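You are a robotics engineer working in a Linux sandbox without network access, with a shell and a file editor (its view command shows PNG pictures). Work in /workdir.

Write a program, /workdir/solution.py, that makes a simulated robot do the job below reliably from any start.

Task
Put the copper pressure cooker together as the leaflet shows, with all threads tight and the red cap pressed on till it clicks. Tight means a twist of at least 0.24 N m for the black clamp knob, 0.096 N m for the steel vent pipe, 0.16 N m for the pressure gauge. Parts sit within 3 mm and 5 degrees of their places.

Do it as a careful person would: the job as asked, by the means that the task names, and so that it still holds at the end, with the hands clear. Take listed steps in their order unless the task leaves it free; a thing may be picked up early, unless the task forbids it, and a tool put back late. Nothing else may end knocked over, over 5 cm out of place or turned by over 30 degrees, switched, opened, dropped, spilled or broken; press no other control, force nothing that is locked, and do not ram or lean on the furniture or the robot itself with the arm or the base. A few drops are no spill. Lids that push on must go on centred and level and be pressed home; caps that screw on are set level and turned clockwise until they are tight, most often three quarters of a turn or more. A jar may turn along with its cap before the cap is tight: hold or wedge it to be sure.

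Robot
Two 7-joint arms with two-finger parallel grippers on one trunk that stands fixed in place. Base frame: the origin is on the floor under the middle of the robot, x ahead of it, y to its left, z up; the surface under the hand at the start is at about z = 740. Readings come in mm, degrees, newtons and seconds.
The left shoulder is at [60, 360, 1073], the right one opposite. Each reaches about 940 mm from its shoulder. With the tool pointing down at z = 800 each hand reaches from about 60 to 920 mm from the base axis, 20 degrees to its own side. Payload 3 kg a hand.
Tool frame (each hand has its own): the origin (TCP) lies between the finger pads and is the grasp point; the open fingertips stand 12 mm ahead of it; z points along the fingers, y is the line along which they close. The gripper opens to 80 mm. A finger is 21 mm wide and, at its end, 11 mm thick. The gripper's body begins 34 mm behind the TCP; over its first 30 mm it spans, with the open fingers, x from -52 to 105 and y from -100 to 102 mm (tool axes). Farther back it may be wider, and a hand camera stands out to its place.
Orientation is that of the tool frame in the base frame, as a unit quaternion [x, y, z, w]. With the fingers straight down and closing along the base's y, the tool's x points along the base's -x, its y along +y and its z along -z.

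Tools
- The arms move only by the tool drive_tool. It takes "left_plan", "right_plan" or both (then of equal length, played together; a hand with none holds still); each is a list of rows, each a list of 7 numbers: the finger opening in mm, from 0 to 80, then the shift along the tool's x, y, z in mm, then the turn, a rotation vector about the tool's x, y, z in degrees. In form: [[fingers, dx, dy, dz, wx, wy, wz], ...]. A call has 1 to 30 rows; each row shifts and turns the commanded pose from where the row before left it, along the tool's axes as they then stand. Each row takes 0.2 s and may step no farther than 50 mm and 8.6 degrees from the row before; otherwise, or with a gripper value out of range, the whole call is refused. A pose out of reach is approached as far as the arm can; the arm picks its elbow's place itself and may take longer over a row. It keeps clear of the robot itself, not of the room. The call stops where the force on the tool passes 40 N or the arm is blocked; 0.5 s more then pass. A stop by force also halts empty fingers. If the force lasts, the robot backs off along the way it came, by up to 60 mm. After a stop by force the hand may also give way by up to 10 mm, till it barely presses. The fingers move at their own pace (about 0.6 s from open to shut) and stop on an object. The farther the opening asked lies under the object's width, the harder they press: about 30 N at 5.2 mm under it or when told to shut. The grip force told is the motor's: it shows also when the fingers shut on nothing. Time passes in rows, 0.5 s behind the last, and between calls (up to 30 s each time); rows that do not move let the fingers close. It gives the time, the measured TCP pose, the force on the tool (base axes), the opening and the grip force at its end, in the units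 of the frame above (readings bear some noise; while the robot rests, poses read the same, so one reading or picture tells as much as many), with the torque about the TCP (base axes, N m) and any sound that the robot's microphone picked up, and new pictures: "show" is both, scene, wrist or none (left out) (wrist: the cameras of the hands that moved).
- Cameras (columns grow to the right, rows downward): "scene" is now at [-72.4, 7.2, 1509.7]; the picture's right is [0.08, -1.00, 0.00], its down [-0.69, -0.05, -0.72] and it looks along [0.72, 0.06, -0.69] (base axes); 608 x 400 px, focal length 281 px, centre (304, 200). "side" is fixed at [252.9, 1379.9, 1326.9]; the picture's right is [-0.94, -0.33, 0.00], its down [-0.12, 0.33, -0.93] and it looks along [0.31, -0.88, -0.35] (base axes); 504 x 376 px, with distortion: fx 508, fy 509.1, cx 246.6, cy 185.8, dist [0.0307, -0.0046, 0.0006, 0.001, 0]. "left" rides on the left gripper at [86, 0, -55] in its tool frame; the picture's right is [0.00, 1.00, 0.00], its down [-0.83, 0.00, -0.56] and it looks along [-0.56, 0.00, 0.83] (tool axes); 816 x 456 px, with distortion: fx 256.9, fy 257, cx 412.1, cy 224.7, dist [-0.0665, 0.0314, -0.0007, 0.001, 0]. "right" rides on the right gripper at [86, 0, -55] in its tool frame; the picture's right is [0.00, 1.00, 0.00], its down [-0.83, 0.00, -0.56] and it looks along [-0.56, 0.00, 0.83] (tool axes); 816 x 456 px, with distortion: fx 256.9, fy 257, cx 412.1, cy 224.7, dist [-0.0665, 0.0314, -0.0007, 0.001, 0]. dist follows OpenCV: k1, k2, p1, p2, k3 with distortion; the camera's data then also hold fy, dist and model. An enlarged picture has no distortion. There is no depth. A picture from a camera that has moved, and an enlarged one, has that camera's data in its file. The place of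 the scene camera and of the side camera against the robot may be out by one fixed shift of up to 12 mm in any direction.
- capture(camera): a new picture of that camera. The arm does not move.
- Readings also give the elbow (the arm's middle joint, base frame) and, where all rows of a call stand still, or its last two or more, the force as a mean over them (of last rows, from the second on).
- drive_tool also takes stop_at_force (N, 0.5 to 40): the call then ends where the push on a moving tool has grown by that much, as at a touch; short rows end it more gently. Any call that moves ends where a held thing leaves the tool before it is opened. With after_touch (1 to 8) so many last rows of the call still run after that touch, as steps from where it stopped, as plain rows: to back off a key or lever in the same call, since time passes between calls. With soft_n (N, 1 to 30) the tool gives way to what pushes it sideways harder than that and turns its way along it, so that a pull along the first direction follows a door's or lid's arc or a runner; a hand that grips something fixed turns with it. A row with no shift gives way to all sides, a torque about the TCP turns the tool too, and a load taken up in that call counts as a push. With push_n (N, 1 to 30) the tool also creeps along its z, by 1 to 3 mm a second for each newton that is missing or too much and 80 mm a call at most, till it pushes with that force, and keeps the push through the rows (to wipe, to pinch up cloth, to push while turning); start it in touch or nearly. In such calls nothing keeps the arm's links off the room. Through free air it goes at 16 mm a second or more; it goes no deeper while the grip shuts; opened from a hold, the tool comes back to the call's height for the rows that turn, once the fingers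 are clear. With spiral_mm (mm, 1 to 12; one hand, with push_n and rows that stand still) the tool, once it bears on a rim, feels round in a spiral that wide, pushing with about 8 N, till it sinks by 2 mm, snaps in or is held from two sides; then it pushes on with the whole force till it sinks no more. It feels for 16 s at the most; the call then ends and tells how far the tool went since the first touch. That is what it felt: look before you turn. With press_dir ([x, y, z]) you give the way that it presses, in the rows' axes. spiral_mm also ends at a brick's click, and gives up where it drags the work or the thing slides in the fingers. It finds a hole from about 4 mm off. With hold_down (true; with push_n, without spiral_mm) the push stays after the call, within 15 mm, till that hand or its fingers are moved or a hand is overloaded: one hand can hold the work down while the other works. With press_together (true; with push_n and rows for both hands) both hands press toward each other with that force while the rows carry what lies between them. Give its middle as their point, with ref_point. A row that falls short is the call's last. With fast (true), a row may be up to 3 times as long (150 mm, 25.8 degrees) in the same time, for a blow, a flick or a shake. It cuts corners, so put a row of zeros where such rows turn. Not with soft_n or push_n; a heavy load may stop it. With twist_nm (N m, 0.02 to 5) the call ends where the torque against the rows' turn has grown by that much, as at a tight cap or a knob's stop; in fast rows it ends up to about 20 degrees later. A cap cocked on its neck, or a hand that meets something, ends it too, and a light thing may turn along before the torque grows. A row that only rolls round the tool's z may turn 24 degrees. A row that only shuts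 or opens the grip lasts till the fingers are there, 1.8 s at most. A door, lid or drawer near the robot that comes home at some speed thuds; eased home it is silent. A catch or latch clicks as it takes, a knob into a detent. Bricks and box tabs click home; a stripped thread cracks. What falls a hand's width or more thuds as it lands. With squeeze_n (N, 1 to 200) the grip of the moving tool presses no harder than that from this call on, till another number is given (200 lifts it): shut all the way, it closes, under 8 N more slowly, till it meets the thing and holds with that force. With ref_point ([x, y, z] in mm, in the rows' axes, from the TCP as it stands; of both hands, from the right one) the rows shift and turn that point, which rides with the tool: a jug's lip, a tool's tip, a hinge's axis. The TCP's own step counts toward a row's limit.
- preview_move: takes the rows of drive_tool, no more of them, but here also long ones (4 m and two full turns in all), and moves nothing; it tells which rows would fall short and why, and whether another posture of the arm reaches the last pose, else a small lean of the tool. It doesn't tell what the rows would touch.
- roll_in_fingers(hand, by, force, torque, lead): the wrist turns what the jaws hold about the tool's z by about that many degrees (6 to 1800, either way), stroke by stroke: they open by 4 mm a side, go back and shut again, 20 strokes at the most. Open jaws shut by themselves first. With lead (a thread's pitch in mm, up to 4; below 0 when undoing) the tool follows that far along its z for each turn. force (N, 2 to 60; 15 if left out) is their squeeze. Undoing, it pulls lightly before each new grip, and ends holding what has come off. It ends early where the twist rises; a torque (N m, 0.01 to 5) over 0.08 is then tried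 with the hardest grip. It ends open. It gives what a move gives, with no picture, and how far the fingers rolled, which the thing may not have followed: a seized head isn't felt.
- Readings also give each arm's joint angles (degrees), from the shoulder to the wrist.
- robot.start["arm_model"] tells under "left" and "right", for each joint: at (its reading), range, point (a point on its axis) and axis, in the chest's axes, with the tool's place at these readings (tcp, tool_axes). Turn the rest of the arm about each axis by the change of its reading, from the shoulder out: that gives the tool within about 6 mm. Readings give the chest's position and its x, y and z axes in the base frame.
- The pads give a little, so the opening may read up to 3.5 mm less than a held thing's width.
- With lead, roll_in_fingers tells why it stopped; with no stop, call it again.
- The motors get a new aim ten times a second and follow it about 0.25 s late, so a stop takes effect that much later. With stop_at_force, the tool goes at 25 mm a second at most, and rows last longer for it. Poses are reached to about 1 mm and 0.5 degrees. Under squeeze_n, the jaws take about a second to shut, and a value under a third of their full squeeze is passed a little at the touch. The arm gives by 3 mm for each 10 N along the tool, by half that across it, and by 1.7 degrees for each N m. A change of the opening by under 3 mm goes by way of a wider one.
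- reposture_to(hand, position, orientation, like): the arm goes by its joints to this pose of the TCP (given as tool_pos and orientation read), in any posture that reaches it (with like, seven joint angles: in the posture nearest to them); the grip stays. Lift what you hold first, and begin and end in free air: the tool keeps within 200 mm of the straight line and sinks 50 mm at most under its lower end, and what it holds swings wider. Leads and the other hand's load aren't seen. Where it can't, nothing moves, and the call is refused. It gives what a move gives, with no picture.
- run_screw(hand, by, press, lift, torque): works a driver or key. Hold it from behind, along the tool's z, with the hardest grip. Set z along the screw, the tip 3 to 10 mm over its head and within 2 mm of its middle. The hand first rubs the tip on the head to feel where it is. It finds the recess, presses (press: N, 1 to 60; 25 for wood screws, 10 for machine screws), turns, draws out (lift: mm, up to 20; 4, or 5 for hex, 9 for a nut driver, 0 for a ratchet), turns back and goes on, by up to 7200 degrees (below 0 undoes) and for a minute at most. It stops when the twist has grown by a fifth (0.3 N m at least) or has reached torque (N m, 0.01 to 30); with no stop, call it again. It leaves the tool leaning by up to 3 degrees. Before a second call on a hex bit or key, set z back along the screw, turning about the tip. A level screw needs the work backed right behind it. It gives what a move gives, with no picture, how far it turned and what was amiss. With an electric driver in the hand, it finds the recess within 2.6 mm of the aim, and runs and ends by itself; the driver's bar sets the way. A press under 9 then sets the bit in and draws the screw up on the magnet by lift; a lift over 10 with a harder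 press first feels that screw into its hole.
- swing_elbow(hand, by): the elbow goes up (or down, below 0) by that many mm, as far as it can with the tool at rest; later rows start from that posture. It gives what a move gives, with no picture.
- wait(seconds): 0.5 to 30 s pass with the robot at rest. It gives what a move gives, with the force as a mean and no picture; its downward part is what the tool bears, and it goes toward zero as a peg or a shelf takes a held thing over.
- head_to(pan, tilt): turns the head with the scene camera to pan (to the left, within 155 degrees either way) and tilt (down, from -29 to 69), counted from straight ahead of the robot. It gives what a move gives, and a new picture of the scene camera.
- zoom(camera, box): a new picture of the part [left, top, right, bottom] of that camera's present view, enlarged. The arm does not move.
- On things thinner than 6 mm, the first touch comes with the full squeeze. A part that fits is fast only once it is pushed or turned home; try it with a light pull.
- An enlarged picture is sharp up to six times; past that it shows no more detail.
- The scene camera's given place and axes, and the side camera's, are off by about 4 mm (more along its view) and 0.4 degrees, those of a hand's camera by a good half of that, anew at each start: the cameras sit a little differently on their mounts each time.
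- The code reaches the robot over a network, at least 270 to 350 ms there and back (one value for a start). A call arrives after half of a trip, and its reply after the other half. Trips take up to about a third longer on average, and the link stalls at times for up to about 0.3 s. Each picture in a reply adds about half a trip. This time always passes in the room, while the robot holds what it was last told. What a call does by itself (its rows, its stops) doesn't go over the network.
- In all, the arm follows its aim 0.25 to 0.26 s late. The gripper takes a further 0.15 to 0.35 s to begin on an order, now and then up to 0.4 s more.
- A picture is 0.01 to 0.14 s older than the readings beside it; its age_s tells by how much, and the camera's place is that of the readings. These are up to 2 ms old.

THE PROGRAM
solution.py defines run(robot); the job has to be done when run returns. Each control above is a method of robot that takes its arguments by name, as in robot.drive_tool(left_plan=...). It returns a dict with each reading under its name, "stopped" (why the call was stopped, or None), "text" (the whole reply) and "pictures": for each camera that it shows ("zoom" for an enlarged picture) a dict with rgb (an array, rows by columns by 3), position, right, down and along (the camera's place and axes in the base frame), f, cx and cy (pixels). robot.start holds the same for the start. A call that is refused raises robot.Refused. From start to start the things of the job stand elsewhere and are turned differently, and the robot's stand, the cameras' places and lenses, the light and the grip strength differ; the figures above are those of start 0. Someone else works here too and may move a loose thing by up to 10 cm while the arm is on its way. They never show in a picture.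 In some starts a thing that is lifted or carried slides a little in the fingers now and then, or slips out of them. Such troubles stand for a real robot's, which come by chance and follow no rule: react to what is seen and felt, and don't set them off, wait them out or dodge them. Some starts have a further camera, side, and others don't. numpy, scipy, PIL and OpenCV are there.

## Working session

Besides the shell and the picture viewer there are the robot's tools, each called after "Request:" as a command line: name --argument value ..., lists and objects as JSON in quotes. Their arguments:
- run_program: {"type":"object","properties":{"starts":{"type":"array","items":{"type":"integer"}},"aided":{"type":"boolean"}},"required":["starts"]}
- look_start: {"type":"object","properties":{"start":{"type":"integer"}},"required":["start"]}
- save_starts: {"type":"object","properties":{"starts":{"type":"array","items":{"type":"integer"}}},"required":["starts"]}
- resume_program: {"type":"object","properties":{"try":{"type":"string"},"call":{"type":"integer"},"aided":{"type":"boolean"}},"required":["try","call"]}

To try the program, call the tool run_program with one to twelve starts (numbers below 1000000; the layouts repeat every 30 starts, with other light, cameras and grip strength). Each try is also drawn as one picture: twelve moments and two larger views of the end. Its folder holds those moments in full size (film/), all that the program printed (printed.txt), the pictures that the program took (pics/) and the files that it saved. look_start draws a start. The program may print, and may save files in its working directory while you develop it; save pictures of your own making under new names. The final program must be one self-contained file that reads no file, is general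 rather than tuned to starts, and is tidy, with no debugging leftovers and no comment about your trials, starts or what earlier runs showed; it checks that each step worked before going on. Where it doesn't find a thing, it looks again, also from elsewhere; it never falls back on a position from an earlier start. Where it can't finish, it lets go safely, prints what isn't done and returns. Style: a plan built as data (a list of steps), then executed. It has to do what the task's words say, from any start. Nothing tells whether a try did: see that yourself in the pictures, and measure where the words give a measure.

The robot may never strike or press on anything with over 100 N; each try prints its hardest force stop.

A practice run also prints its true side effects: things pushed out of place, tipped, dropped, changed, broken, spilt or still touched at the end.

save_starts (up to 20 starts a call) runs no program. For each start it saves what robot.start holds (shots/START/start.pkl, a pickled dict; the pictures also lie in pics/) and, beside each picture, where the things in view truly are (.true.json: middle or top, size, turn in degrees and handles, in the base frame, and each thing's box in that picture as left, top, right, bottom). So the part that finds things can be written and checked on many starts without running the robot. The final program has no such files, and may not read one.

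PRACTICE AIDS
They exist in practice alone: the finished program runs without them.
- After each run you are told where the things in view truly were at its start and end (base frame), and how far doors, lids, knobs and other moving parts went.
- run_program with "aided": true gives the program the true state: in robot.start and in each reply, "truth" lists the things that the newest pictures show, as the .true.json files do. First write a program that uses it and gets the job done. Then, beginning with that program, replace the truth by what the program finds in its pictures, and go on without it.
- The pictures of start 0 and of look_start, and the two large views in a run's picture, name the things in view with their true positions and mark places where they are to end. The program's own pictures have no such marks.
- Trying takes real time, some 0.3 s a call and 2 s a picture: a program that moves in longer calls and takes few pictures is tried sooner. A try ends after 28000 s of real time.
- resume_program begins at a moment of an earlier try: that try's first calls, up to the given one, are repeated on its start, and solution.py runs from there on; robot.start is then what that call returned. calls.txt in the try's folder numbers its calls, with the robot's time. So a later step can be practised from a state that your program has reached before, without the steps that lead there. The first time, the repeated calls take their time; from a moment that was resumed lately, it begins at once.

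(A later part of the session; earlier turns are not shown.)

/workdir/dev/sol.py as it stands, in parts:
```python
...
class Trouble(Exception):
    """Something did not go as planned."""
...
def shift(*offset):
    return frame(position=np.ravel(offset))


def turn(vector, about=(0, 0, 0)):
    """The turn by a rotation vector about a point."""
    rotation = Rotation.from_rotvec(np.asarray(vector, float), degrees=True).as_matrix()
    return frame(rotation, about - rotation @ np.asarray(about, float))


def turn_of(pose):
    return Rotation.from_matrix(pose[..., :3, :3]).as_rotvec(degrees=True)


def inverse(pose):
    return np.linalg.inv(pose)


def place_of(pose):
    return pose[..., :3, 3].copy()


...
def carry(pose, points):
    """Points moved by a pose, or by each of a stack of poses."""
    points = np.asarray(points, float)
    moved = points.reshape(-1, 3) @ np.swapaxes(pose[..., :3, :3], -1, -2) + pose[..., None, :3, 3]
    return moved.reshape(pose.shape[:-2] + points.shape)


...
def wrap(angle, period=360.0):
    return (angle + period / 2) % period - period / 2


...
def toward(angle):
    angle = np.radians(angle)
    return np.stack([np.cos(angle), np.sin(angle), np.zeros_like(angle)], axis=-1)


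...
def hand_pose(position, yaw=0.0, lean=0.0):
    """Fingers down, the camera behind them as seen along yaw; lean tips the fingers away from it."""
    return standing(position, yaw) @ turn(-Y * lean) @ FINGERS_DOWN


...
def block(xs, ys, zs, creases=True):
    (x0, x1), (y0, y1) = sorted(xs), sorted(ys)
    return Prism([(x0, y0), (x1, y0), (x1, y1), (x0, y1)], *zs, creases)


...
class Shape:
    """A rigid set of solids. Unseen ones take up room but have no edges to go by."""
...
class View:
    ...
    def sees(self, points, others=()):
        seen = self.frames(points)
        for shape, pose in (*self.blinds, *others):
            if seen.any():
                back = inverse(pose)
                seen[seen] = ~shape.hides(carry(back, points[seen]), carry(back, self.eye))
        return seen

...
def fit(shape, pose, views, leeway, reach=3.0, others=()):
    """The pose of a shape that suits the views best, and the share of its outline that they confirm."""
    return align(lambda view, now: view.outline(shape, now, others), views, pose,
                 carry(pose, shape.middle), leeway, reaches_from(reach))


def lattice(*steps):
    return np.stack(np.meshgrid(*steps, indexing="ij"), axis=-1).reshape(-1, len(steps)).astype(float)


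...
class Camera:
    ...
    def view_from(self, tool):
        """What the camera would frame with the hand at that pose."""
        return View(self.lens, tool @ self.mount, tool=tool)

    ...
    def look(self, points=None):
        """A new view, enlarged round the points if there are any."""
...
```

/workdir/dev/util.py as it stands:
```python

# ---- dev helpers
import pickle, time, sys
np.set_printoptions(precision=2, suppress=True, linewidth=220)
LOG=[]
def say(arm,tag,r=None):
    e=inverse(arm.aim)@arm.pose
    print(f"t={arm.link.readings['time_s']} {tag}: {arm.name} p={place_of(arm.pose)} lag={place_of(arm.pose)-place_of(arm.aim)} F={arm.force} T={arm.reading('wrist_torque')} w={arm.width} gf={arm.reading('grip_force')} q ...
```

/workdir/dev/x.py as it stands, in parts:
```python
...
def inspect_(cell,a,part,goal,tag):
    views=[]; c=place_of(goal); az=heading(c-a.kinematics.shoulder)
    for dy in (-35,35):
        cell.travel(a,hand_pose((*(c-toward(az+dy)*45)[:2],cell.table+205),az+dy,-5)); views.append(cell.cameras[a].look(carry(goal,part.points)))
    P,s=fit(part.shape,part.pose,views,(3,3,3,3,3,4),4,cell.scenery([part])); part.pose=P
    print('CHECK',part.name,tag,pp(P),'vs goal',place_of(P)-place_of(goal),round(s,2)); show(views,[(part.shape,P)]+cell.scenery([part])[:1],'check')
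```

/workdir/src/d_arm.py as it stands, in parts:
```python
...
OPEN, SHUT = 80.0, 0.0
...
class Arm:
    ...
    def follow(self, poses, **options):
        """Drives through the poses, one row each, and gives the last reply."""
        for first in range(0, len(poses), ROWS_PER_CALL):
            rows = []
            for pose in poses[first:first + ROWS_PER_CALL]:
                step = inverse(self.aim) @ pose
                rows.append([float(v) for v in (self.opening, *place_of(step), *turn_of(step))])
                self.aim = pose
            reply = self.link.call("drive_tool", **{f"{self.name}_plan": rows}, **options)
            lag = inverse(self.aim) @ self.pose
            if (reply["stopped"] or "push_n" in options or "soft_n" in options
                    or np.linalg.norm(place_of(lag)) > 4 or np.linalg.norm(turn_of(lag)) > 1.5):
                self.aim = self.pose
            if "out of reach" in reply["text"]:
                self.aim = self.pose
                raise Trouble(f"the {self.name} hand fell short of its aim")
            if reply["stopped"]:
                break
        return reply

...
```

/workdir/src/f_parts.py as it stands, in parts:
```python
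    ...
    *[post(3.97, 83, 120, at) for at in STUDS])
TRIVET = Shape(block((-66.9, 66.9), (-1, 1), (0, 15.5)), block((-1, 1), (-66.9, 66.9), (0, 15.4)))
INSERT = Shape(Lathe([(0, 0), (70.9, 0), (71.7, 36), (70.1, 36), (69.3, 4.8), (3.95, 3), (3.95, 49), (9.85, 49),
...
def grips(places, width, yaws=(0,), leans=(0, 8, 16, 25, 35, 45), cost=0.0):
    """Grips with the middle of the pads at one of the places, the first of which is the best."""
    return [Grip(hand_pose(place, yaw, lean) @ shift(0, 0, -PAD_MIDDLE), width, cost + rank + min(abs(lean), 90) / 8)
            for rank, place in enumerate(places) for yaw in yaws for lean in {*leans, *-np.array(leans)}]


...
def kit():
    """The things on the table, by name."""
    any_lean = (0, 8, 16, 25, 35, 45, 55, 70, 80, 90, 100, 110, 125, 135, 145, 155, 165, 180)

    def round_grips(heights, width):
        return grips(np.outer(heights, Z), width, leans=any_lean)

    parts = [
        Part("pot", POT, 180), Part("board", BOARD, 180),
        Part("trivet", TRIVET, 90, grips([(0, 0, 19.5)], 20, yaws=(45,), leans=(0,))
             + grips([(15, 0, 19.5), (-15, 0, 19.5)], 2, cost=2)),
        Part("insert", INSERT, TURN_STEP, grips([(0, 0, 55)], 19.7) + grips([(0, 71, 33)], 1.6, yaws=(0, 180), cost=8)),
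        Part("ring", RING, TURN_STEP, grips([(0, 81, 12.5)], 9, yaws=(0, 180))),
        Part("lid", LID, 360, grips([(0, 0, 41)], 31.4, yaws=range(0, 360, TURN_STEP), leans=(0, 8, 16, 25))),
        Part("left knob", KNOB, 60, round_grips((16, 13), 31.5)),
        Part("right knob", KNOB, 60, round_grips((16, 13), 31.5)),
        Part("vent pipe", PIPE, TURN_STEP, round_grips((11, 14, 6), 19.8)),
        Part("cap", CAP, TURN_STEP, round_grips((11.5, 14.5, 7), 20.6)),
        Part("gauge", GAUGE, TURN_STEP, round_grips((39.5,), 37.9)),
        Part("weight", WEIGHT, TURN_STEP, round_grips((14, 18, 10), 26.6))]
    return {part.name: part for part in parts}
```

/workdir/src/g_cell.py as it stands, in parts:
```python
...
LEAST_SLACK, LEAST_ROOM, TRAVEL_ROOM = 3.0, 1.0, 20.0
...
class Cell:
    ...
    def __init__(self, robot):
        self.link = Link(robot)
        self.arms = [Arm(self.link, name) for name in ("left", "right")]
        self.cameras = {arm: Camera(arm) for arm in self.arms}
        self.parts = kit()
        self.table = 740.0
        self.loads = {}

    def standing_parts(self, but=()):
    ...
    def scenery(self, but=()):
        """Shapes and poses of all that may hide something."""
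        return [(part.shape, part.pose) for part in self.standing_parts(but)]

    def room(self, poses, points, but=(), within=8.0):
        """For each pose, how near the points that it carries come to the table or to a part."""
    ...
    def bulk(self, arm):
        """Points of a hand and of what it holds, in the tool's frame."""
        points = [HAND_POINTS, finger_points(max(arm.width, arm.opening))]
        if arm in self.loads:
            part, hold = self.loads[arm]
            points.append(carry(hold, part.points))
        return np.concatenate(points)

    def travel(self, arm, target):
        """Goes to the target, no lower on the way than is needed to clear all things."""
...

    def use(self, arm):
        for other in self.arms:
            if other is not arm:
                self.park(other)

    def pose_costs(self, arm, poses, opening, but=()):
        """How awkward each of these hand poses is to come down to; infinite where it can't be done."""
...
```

View /workdir/v/m.png

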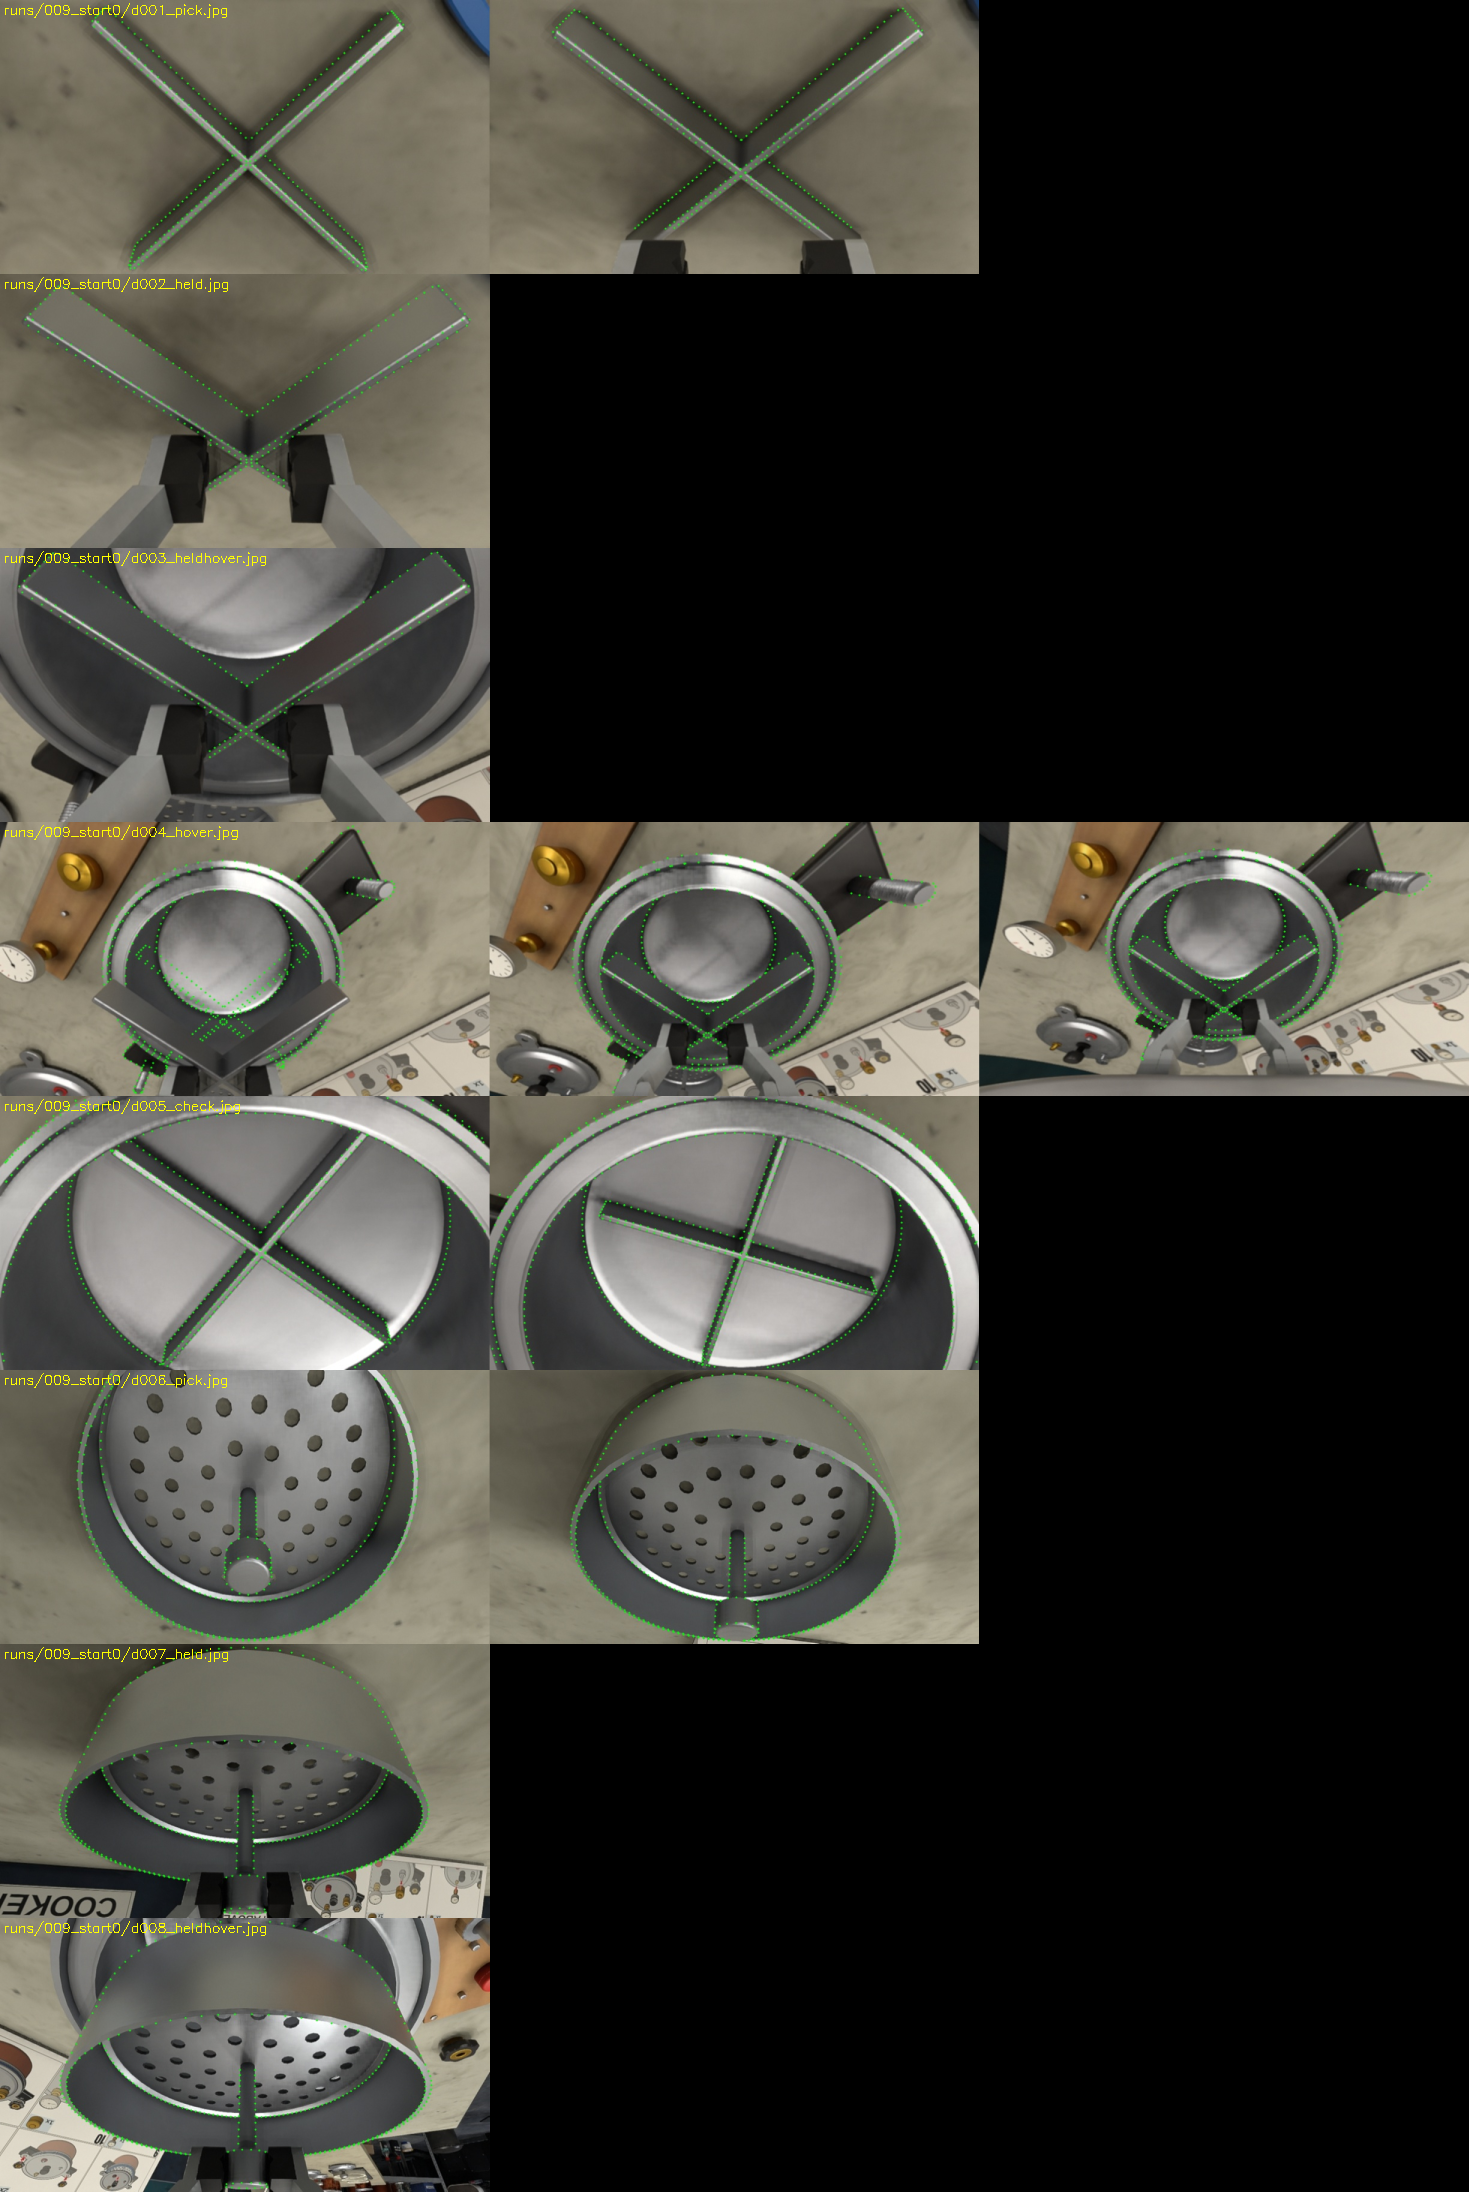

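```bash
cd /workdir && python3 - <<'EOF'
s=open('src/d_arm.py').read()
a=s.index('            lag = inverse(self.aim)'); b=s.index('            if "out of reach"')
s=s[:a]+'''            way, spin = place_of(self.pose) - place_of(self.aim), turn_of(self.pose @ inverse(self.aim))
            if reply["stopped"] or "push_n" in options or np.linalg.norm(way) > 5 or np.linalg.norm(spin) > 2:
                self.aim = self.pose
            elif np.linalg.norm(self.force) < 6:
                self.aim = shift(way / 3) @ turn(spin / 3, place_of(self.aim)) @ self.aim
'''+s[b:]
open('src/d_arm.py','w').write(s)
s=open('src/g_cell.py').read()
s+='''
    def viewpoints(self, part, count, arms):
        """An arm, and poses of its hand from which the camera sees a part from different sides."""
        yaws, leans, heights = lattice(np.arange(-180, 180, 30), (0, 15, 35), (95, 150)).T
        target, points = part.middle, carry(part.pose, part.points[::max(len(part.points) // 40, 1)])
        poses = np.array([hand_pose(target + Z * (height + part.shape.size / 10) - toward(yaw) * (20 + 1.5 * lean), yaw, lean)
                          for yaw, lean, height in zip(yaws, leans, heights)])
        best = (np.inf, None, [])
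        for arm in arms:
            costs = self.pose_costs(arm, poses, OPEN) + leans / 15 + heights / 50
            costs[self.room(poses, self.bulk(arm), within=TRAVEL_ROOM) < TRAVEL_ROOM] = np.inf
            for i in np.flatnonzero(np.isfinite(costs)):
                costs[i] += 10 * np.mean(~self.cameras[arm].view_from(poses[i]).sees(points, self.scenery([part])))
            total, chosen = 2.0 * (arm is not self.busy), []
            for _ in range(count):
                i = costs.argmin()
                total, chosen = total + costs[i], chosen + [poses[i]]
                costs = costs + (75 - np.abs(wrap(yaws - yaws[i]))).clip(0) / 10
            best = min(best, (total, arm, chosen), key=lambda option: option[0])
        if best[1] is None:
            raise Trouble(f"no hand can get a look at the {part.name}")
        return best[1:]
'''
s=s.replace("        self.loads = {}\n","        self.loads, self.busy = {}, None\n").replace('''    def use(self, arm):
''','''    def use(self, arm):
        self.busy = arm
''')
open('src/g_cell.py','w').write(s)
s=open('dev/x.py').read()
a=s.index("    views=[]; c=place_of(goal)"); b=s.index("    P,s=fit(part.shape,part.pose,views,(3,3,3,3,3,4)")
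s=s[:a]+'''    views=[]; a,poses=cell.viewpoints(part,2,cell.arms); cell.use(a); a.opening=OPEN
    for T in poses: cell.travel(a,T); views.append(cell.cameras[a].look(carry(goal,part.points)))
'''+s[b:]
open('dev/x.py','w').write(s)
s=open('src/f_parts.py').read()
s=s.replace("TRIVET = Shape(block((-66.9, 66.9), (-1, 1), (0, 15.5)), block((-1, 1), (-66.9, 66.9), (0, 15.4)))","TRIVET = Shape(block((-66.9, 66.9), (-1.5, 1.5), (0, 15.6)), block((-1.5, 1.5), (-66.9, 66.9), (0, 15.5)))").replace("grips([(0, 0, 19.5)], 20,","grips([(0, 0, 19.5)], 24,").replace("(-15, 0, 19.5)], 2,","(-15, 0, 19.5)], 3.5,")
open('src/f_parts.py','w').write(s)
EOF
dev/build.sh dev/util.py dev/x.py dev/e7.py
```

```text
(no output)
```

Request:
run_program --starts '[0]' --aided true

```text
start 0: the program ran to its end; ended at 316 s after 152 calls; force stops 0; side effects: none; picture: runs/012_start0/film.png
truly, at the start (base frame, mm): copper cooker pot middle [740.0, 146.0, 800.0], turned -90.0 degrees; cross trivet middle [851.0, 349.0, 748.0], turned -47.0 degrees; steel steamer insert middle [883.0, -63.0, 771.0], turned -103.0 degrees; blue sealing ring middle [752.0, 483.0, 745.0], turned -65.0 degrees; steel cooker lid middle [701.0, -266.0, 764.0], turned 127.0 degrees; brass valve weight middle [594.0, 119.0, 761.0], turned -87.0 degrees; black clamp knob middle [584.0, 366.0, 749.0], turned -5.0 degrees; black clamp knob middle [732.0, 499.0, 749.0], turned 54.0 degrees; steel vent pipe middle [597.0, 198.0, 764.0], turned -106.0 degrees; red safety cap middle [576.0, 255.0, 756.0], turned 15.0 degrees; pressure gauge middle [593.0, 21.0, 771.0], turned -90.0 degrees
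truly, at the end (base frame, mm): copper cooker pot middle [740.0, 146.0, 800.0], turned -90.0 degrees; cross trivet middle [739.0, 147.0, 753.0], turned -90.0 degrees; steel steamer insert middle [740.0, 147.0, 792.0], turned -60.0 degrees; blue sealing ring middle [739.0, 146.0, 835.0], turned -96.0 degrees; steel cooker lid middle [740.0, 145.0, 858.0], turned -90.0 degrees; brass valve weight middle [594.0, 119.0, 761.0], turned -87.0 degrees; black clamp knob middle [584.0, 366.0, 749.0], turned -5.0 degrees; black clamp knob middle [732.0, 499.0, 749.0], turned 54.0 degrees; steel vent pipe middle [597.0, 198.0, 764.0], turned -106.0 degrees; red safety cap middle [576.0, 255.0, 756.0], turned 15.0 degrees; pressure gauge middle [593.0, 21.0, 771.0], turned -90.0 degrees
=[808.7 185.9 906.1] lag=[-0.81  0.13 -0.64] F=[0.8 0.  0.4] T=[ 0.03 -0.01  0.01] w=13.1 gf=0.0 q=[ 13.  52.  -0.  63.   0.  65. -47.] extra=[]
CHECK ring  [739.3  145.82 829.84] tilt [-0.29  0.02] yaw -59.6 vs goal [-0.86  0.15  0.26] 0.79
lid option 2.6596000173256633 right [ 0.51 -0.88 44.56] tilt [-142.03  -82.  ] yaw 120.0 (np.int64(0), np.int64(0), np.float64(0.0))
  fit lid high [ 701.07 -266.2   739.97] tilt [-0.    0.08] yaw 127.2 0.89
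  fit lid low [ 701.18 -266.24  740.11] tilt [-0.09  0.05] yaw 127.1 0.87
t=257.8 down: right p=[ 701.6 -265.1  784.7] lag=[ 0.32 -0.54 -0.09] F=[ 0.2 -1.   0.5] T=[ 0.01 -0.02  0.  ] w=40.2 gf=0.1 q=[  3.  46.   9.  94. -26.  54. -39.] extra=[]
t=259.8 shut: right p=[ 701.6 -263.9  784.9] lag=[0.21 0.44 0.07] F=[-1.   0.5  1.9] T=[-0.13 -0.28  0.02] w=31.6 gf=29.8 q=[  3.  46.   9.  94. -26.  53. -39.] extra=[]
t=263.4 lifted: right p=[ 703.2 -264.5  814.2] lag=[ 0.81 -0.07 -0.3 ] F=[ 0.3  0.1 -5.2] T=[ 0.01  0.01 -0.03] w=31.5 gf=30.4 q=[  3.  43.  10.  94. -25.  56. -40.] extra=[]
  held lid  change [-0.32  0.57 -0.12] [-0.25 -0.22  0.2 ] 0.76 w 31.5
  fit pot [739.37 145.08 739.87] tilt [0.02 0.45] yaw -89.9 0.0
  fit pot [739.39 144.99 739.83] tilt [-0.03  0.44] yaw -90.2 0.81
  held lid hover change [-0.04  0.05 -0.03] [ 0.09 -0.02  0.09] 0.8 w 31.5
t=279.1 hover: right p=[738.3 144.6 899.8] lag=[-0.6   0.01 -0.21] F=[-0.3 -0.1 -5. ] T=[ 0.02  0.07 -0.03] w=31.5 gf=30.2 q=[  21.   68.   35.   48.  -39.   57. -160.]
   part-goal [-0.43  0.4  21.72]
t=281.1 down: right p=[738.6 146.2 887.9] lag=[-0.2   1.07  1.07] F=[-0.2 -0.4 -4.2] T=[-0.01  0.02  0.03] w=31.5 gf=30.1 q=[  21.   69.   34.   47.  -39.   56. -160.] extra=[]
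t=286.6 touch: right p=[738.4 144.1 878.7] lag=[0. 0. 0.] F=[ 0.8 -1.1 -2.9] T=[ 0.15  0.03 -0.05] w=31.5 gf=29.8 q=[  21.   69.   34.   48.  -40.   55. -160.] extra=["stopped in row 10 (right hand): the force on the tool changed by as much as was asked; the commanded pose now lies on the row's line, as far along as the tool got"]
   part-goal [-0.24 -0.08  0.63]
t=288.8 open: right p=[738.4 144.1 878.7] lag=[0. 0. 0.] F=[ 0.  -0.6  0.1] T=[ 0.01 -0.01  0.01] w=36.5 gf=0.0 q=[  21.   69.   34.   48.  -39.   55. -160.] extra=[]
t=291.1 up: right p=[737.7 143.8 938.3] lag=[-0.47 -0.2  -0.27] F=[-0.1 -0.3  0.6] T=[-0.02  0.   -0.02] w=36.5 gf=0.1 q=[  21.   64.   35.   48.  -38.   60. -161.] extra=[]
CHECK lid  [739.98 145.3  833.99] tilt [-0.01  0.21] yaw -90.4 vs goal [-0.13  0.27  0.66] 0.78
```

```bash
cd /workdir && sed -n '/^ring option/,$p' runs/012_start0/printed.txt | cut -c1-300 | head -22; tail -2 runs/012_start0/calls.txt
```

```text
ring option 1.2278035085407333 left [-0.  81.  16.2] tilt [  0. 180.] yaw 180.0 (np.int64(22), np.int64(2), np.float64(4.0))
  fit ring high [751.65 482.78 740.09] tilt [-0.16  0.03] yaw -30.0 0.7
  fit ring low [751.65 482.79 740.23] tilt [-0.15  0.09] yaw -30.0 0.69
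t=185.7 down: left p=[792.2 552.7 756.2] lag=[-0.03 -0.41  0.16] F=[-0.5  0.1 -0.3] T=[-0.02  0.01 -0.05] w=17.9 gf=0.1 q=[-10.  64.  -8.  66.   9.  51. -49.] extra=[]
t=187.7 shut: left p=[792.2 552.7 756.1] lag=[-0.02 -0.27  0.04] F=[0.1 0.7 1.3] T=[-0.12  0.01 -0.03] w=7.9 gf=30.0 q=[-10.  64.  -8.  66.   9.  51. -49.] extra=[]
t=191.2 lifted: left p=[791.7 553.  786.4] lag=[-0.21  0.03  0.17] F=[0.4 0.5 0. ] T=[ 0.03 -0.04 -0.02] w=7.9 gf=30.4 q=[-10.  60.  -8.  68.   9.  53. -49.] extra=[]
  held ring  change [ 0.8  -0.12  0.45] [ 0.17 -0.32  0.  ] 0.7 w 7.9
  fit pot [739.82 145.82 740.12] tilt [0.09 0.31] yaw -90.0 0.62
  fit pot [739.47 145.72 739.88] tilt [0.03 0.45] yaw -90.0 0.56
  held ring hover change [0.02 0.1  0.13] [-0.11  0.21 -0.  ] 0.73 w 7.9
t=209.5 hover: left p=[810.7 185.8 861. ] lag=[ 0.03 -0.1  -0.01] F=[-0.7  0.2 -1.4] T=[ 0.01 -0.06 -0.01] w=7.9 gf=30.2 q=[ 13.  56.  -0.  63.   0.  62. -47.]
   part-goal [-0.12  0.87 14.88]
t=213.5 touch: left p=[809.3 185.6 847. ] lag=[-0.91 -0.2  -0.09] F=[ 0.7  0.7 -0.5] T=[-0.02  0.12  0.02] w=7.9 gf=29.6 q=[ 13.  57.  -0.  64.   1.  60. -47.] extra=[]
   part-goal [-1.17 -0.11  1.27]
t=215.6 open: left p=[809.3 185.5 847. ] lag=[-0.61 -0.2  -0.06] F=[0.4 0.1 0.3] T=[ 0.02  0.02 -0.02] w=13.1 gf=0.1 q=[ 13.  57.  -0.  63.   0.  60. -47.] extra=[]
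t=217.8 up: left p=[808.7 185.9 906.1] lag=[-0.81  0.13 -0.64] F=[0.8 0.  0.4] T=[ 0.03 -0.01  0.01] w=13.1 gf=0.0 q=[ 13.  52.  -0.  63.   0.  65. -47.] extra=[]
CHECK ring  [739.3  145.82 829.84] tilt [-0.29  0.02] yaw -59.6 vs goal [-0.86  0.15  0.26] 0.79
lid option 2.6596000173256633 right [ 0.51 -0.88 44.56] tilt [-142.03  -82.  ] yaw 120.0 (np.int64(0), np.int64(0), np.float64(0.0))
  fit lid high [ 701.07 -266.2   739.97] tilt [-0.    0.08] yaw 127.2 0.89
  fit lid low [ 701.18 -266.24  740.11] tilt [-0.09  0.05] yaw 127.1 0.87
t=257.8 down: right p=[ 701.6 -265.1  784.7] lag=[ 0.32 -0.54 -0.09] F=[ 0.2 -1.   0.5] T=[ 0.01 -0.02  0.  ] w=40.2 gf=0.1 q=[  3.  46.   9.  94. -26.  54. -39.] extra=[]
t=259.8 shut: right p=[ 701.6 -263.9  784.9] lag=[0.21 0.44 0.07] F=[-1.   0.5  1.9] T=[-0.13 -0.28  0.02] w=31.6 gf=29.8 q=[  3.  46.   9.  94. -26.  53. -39.] extra=[]
151 309.2 s zoom
152 315.6 s drive_tool
```

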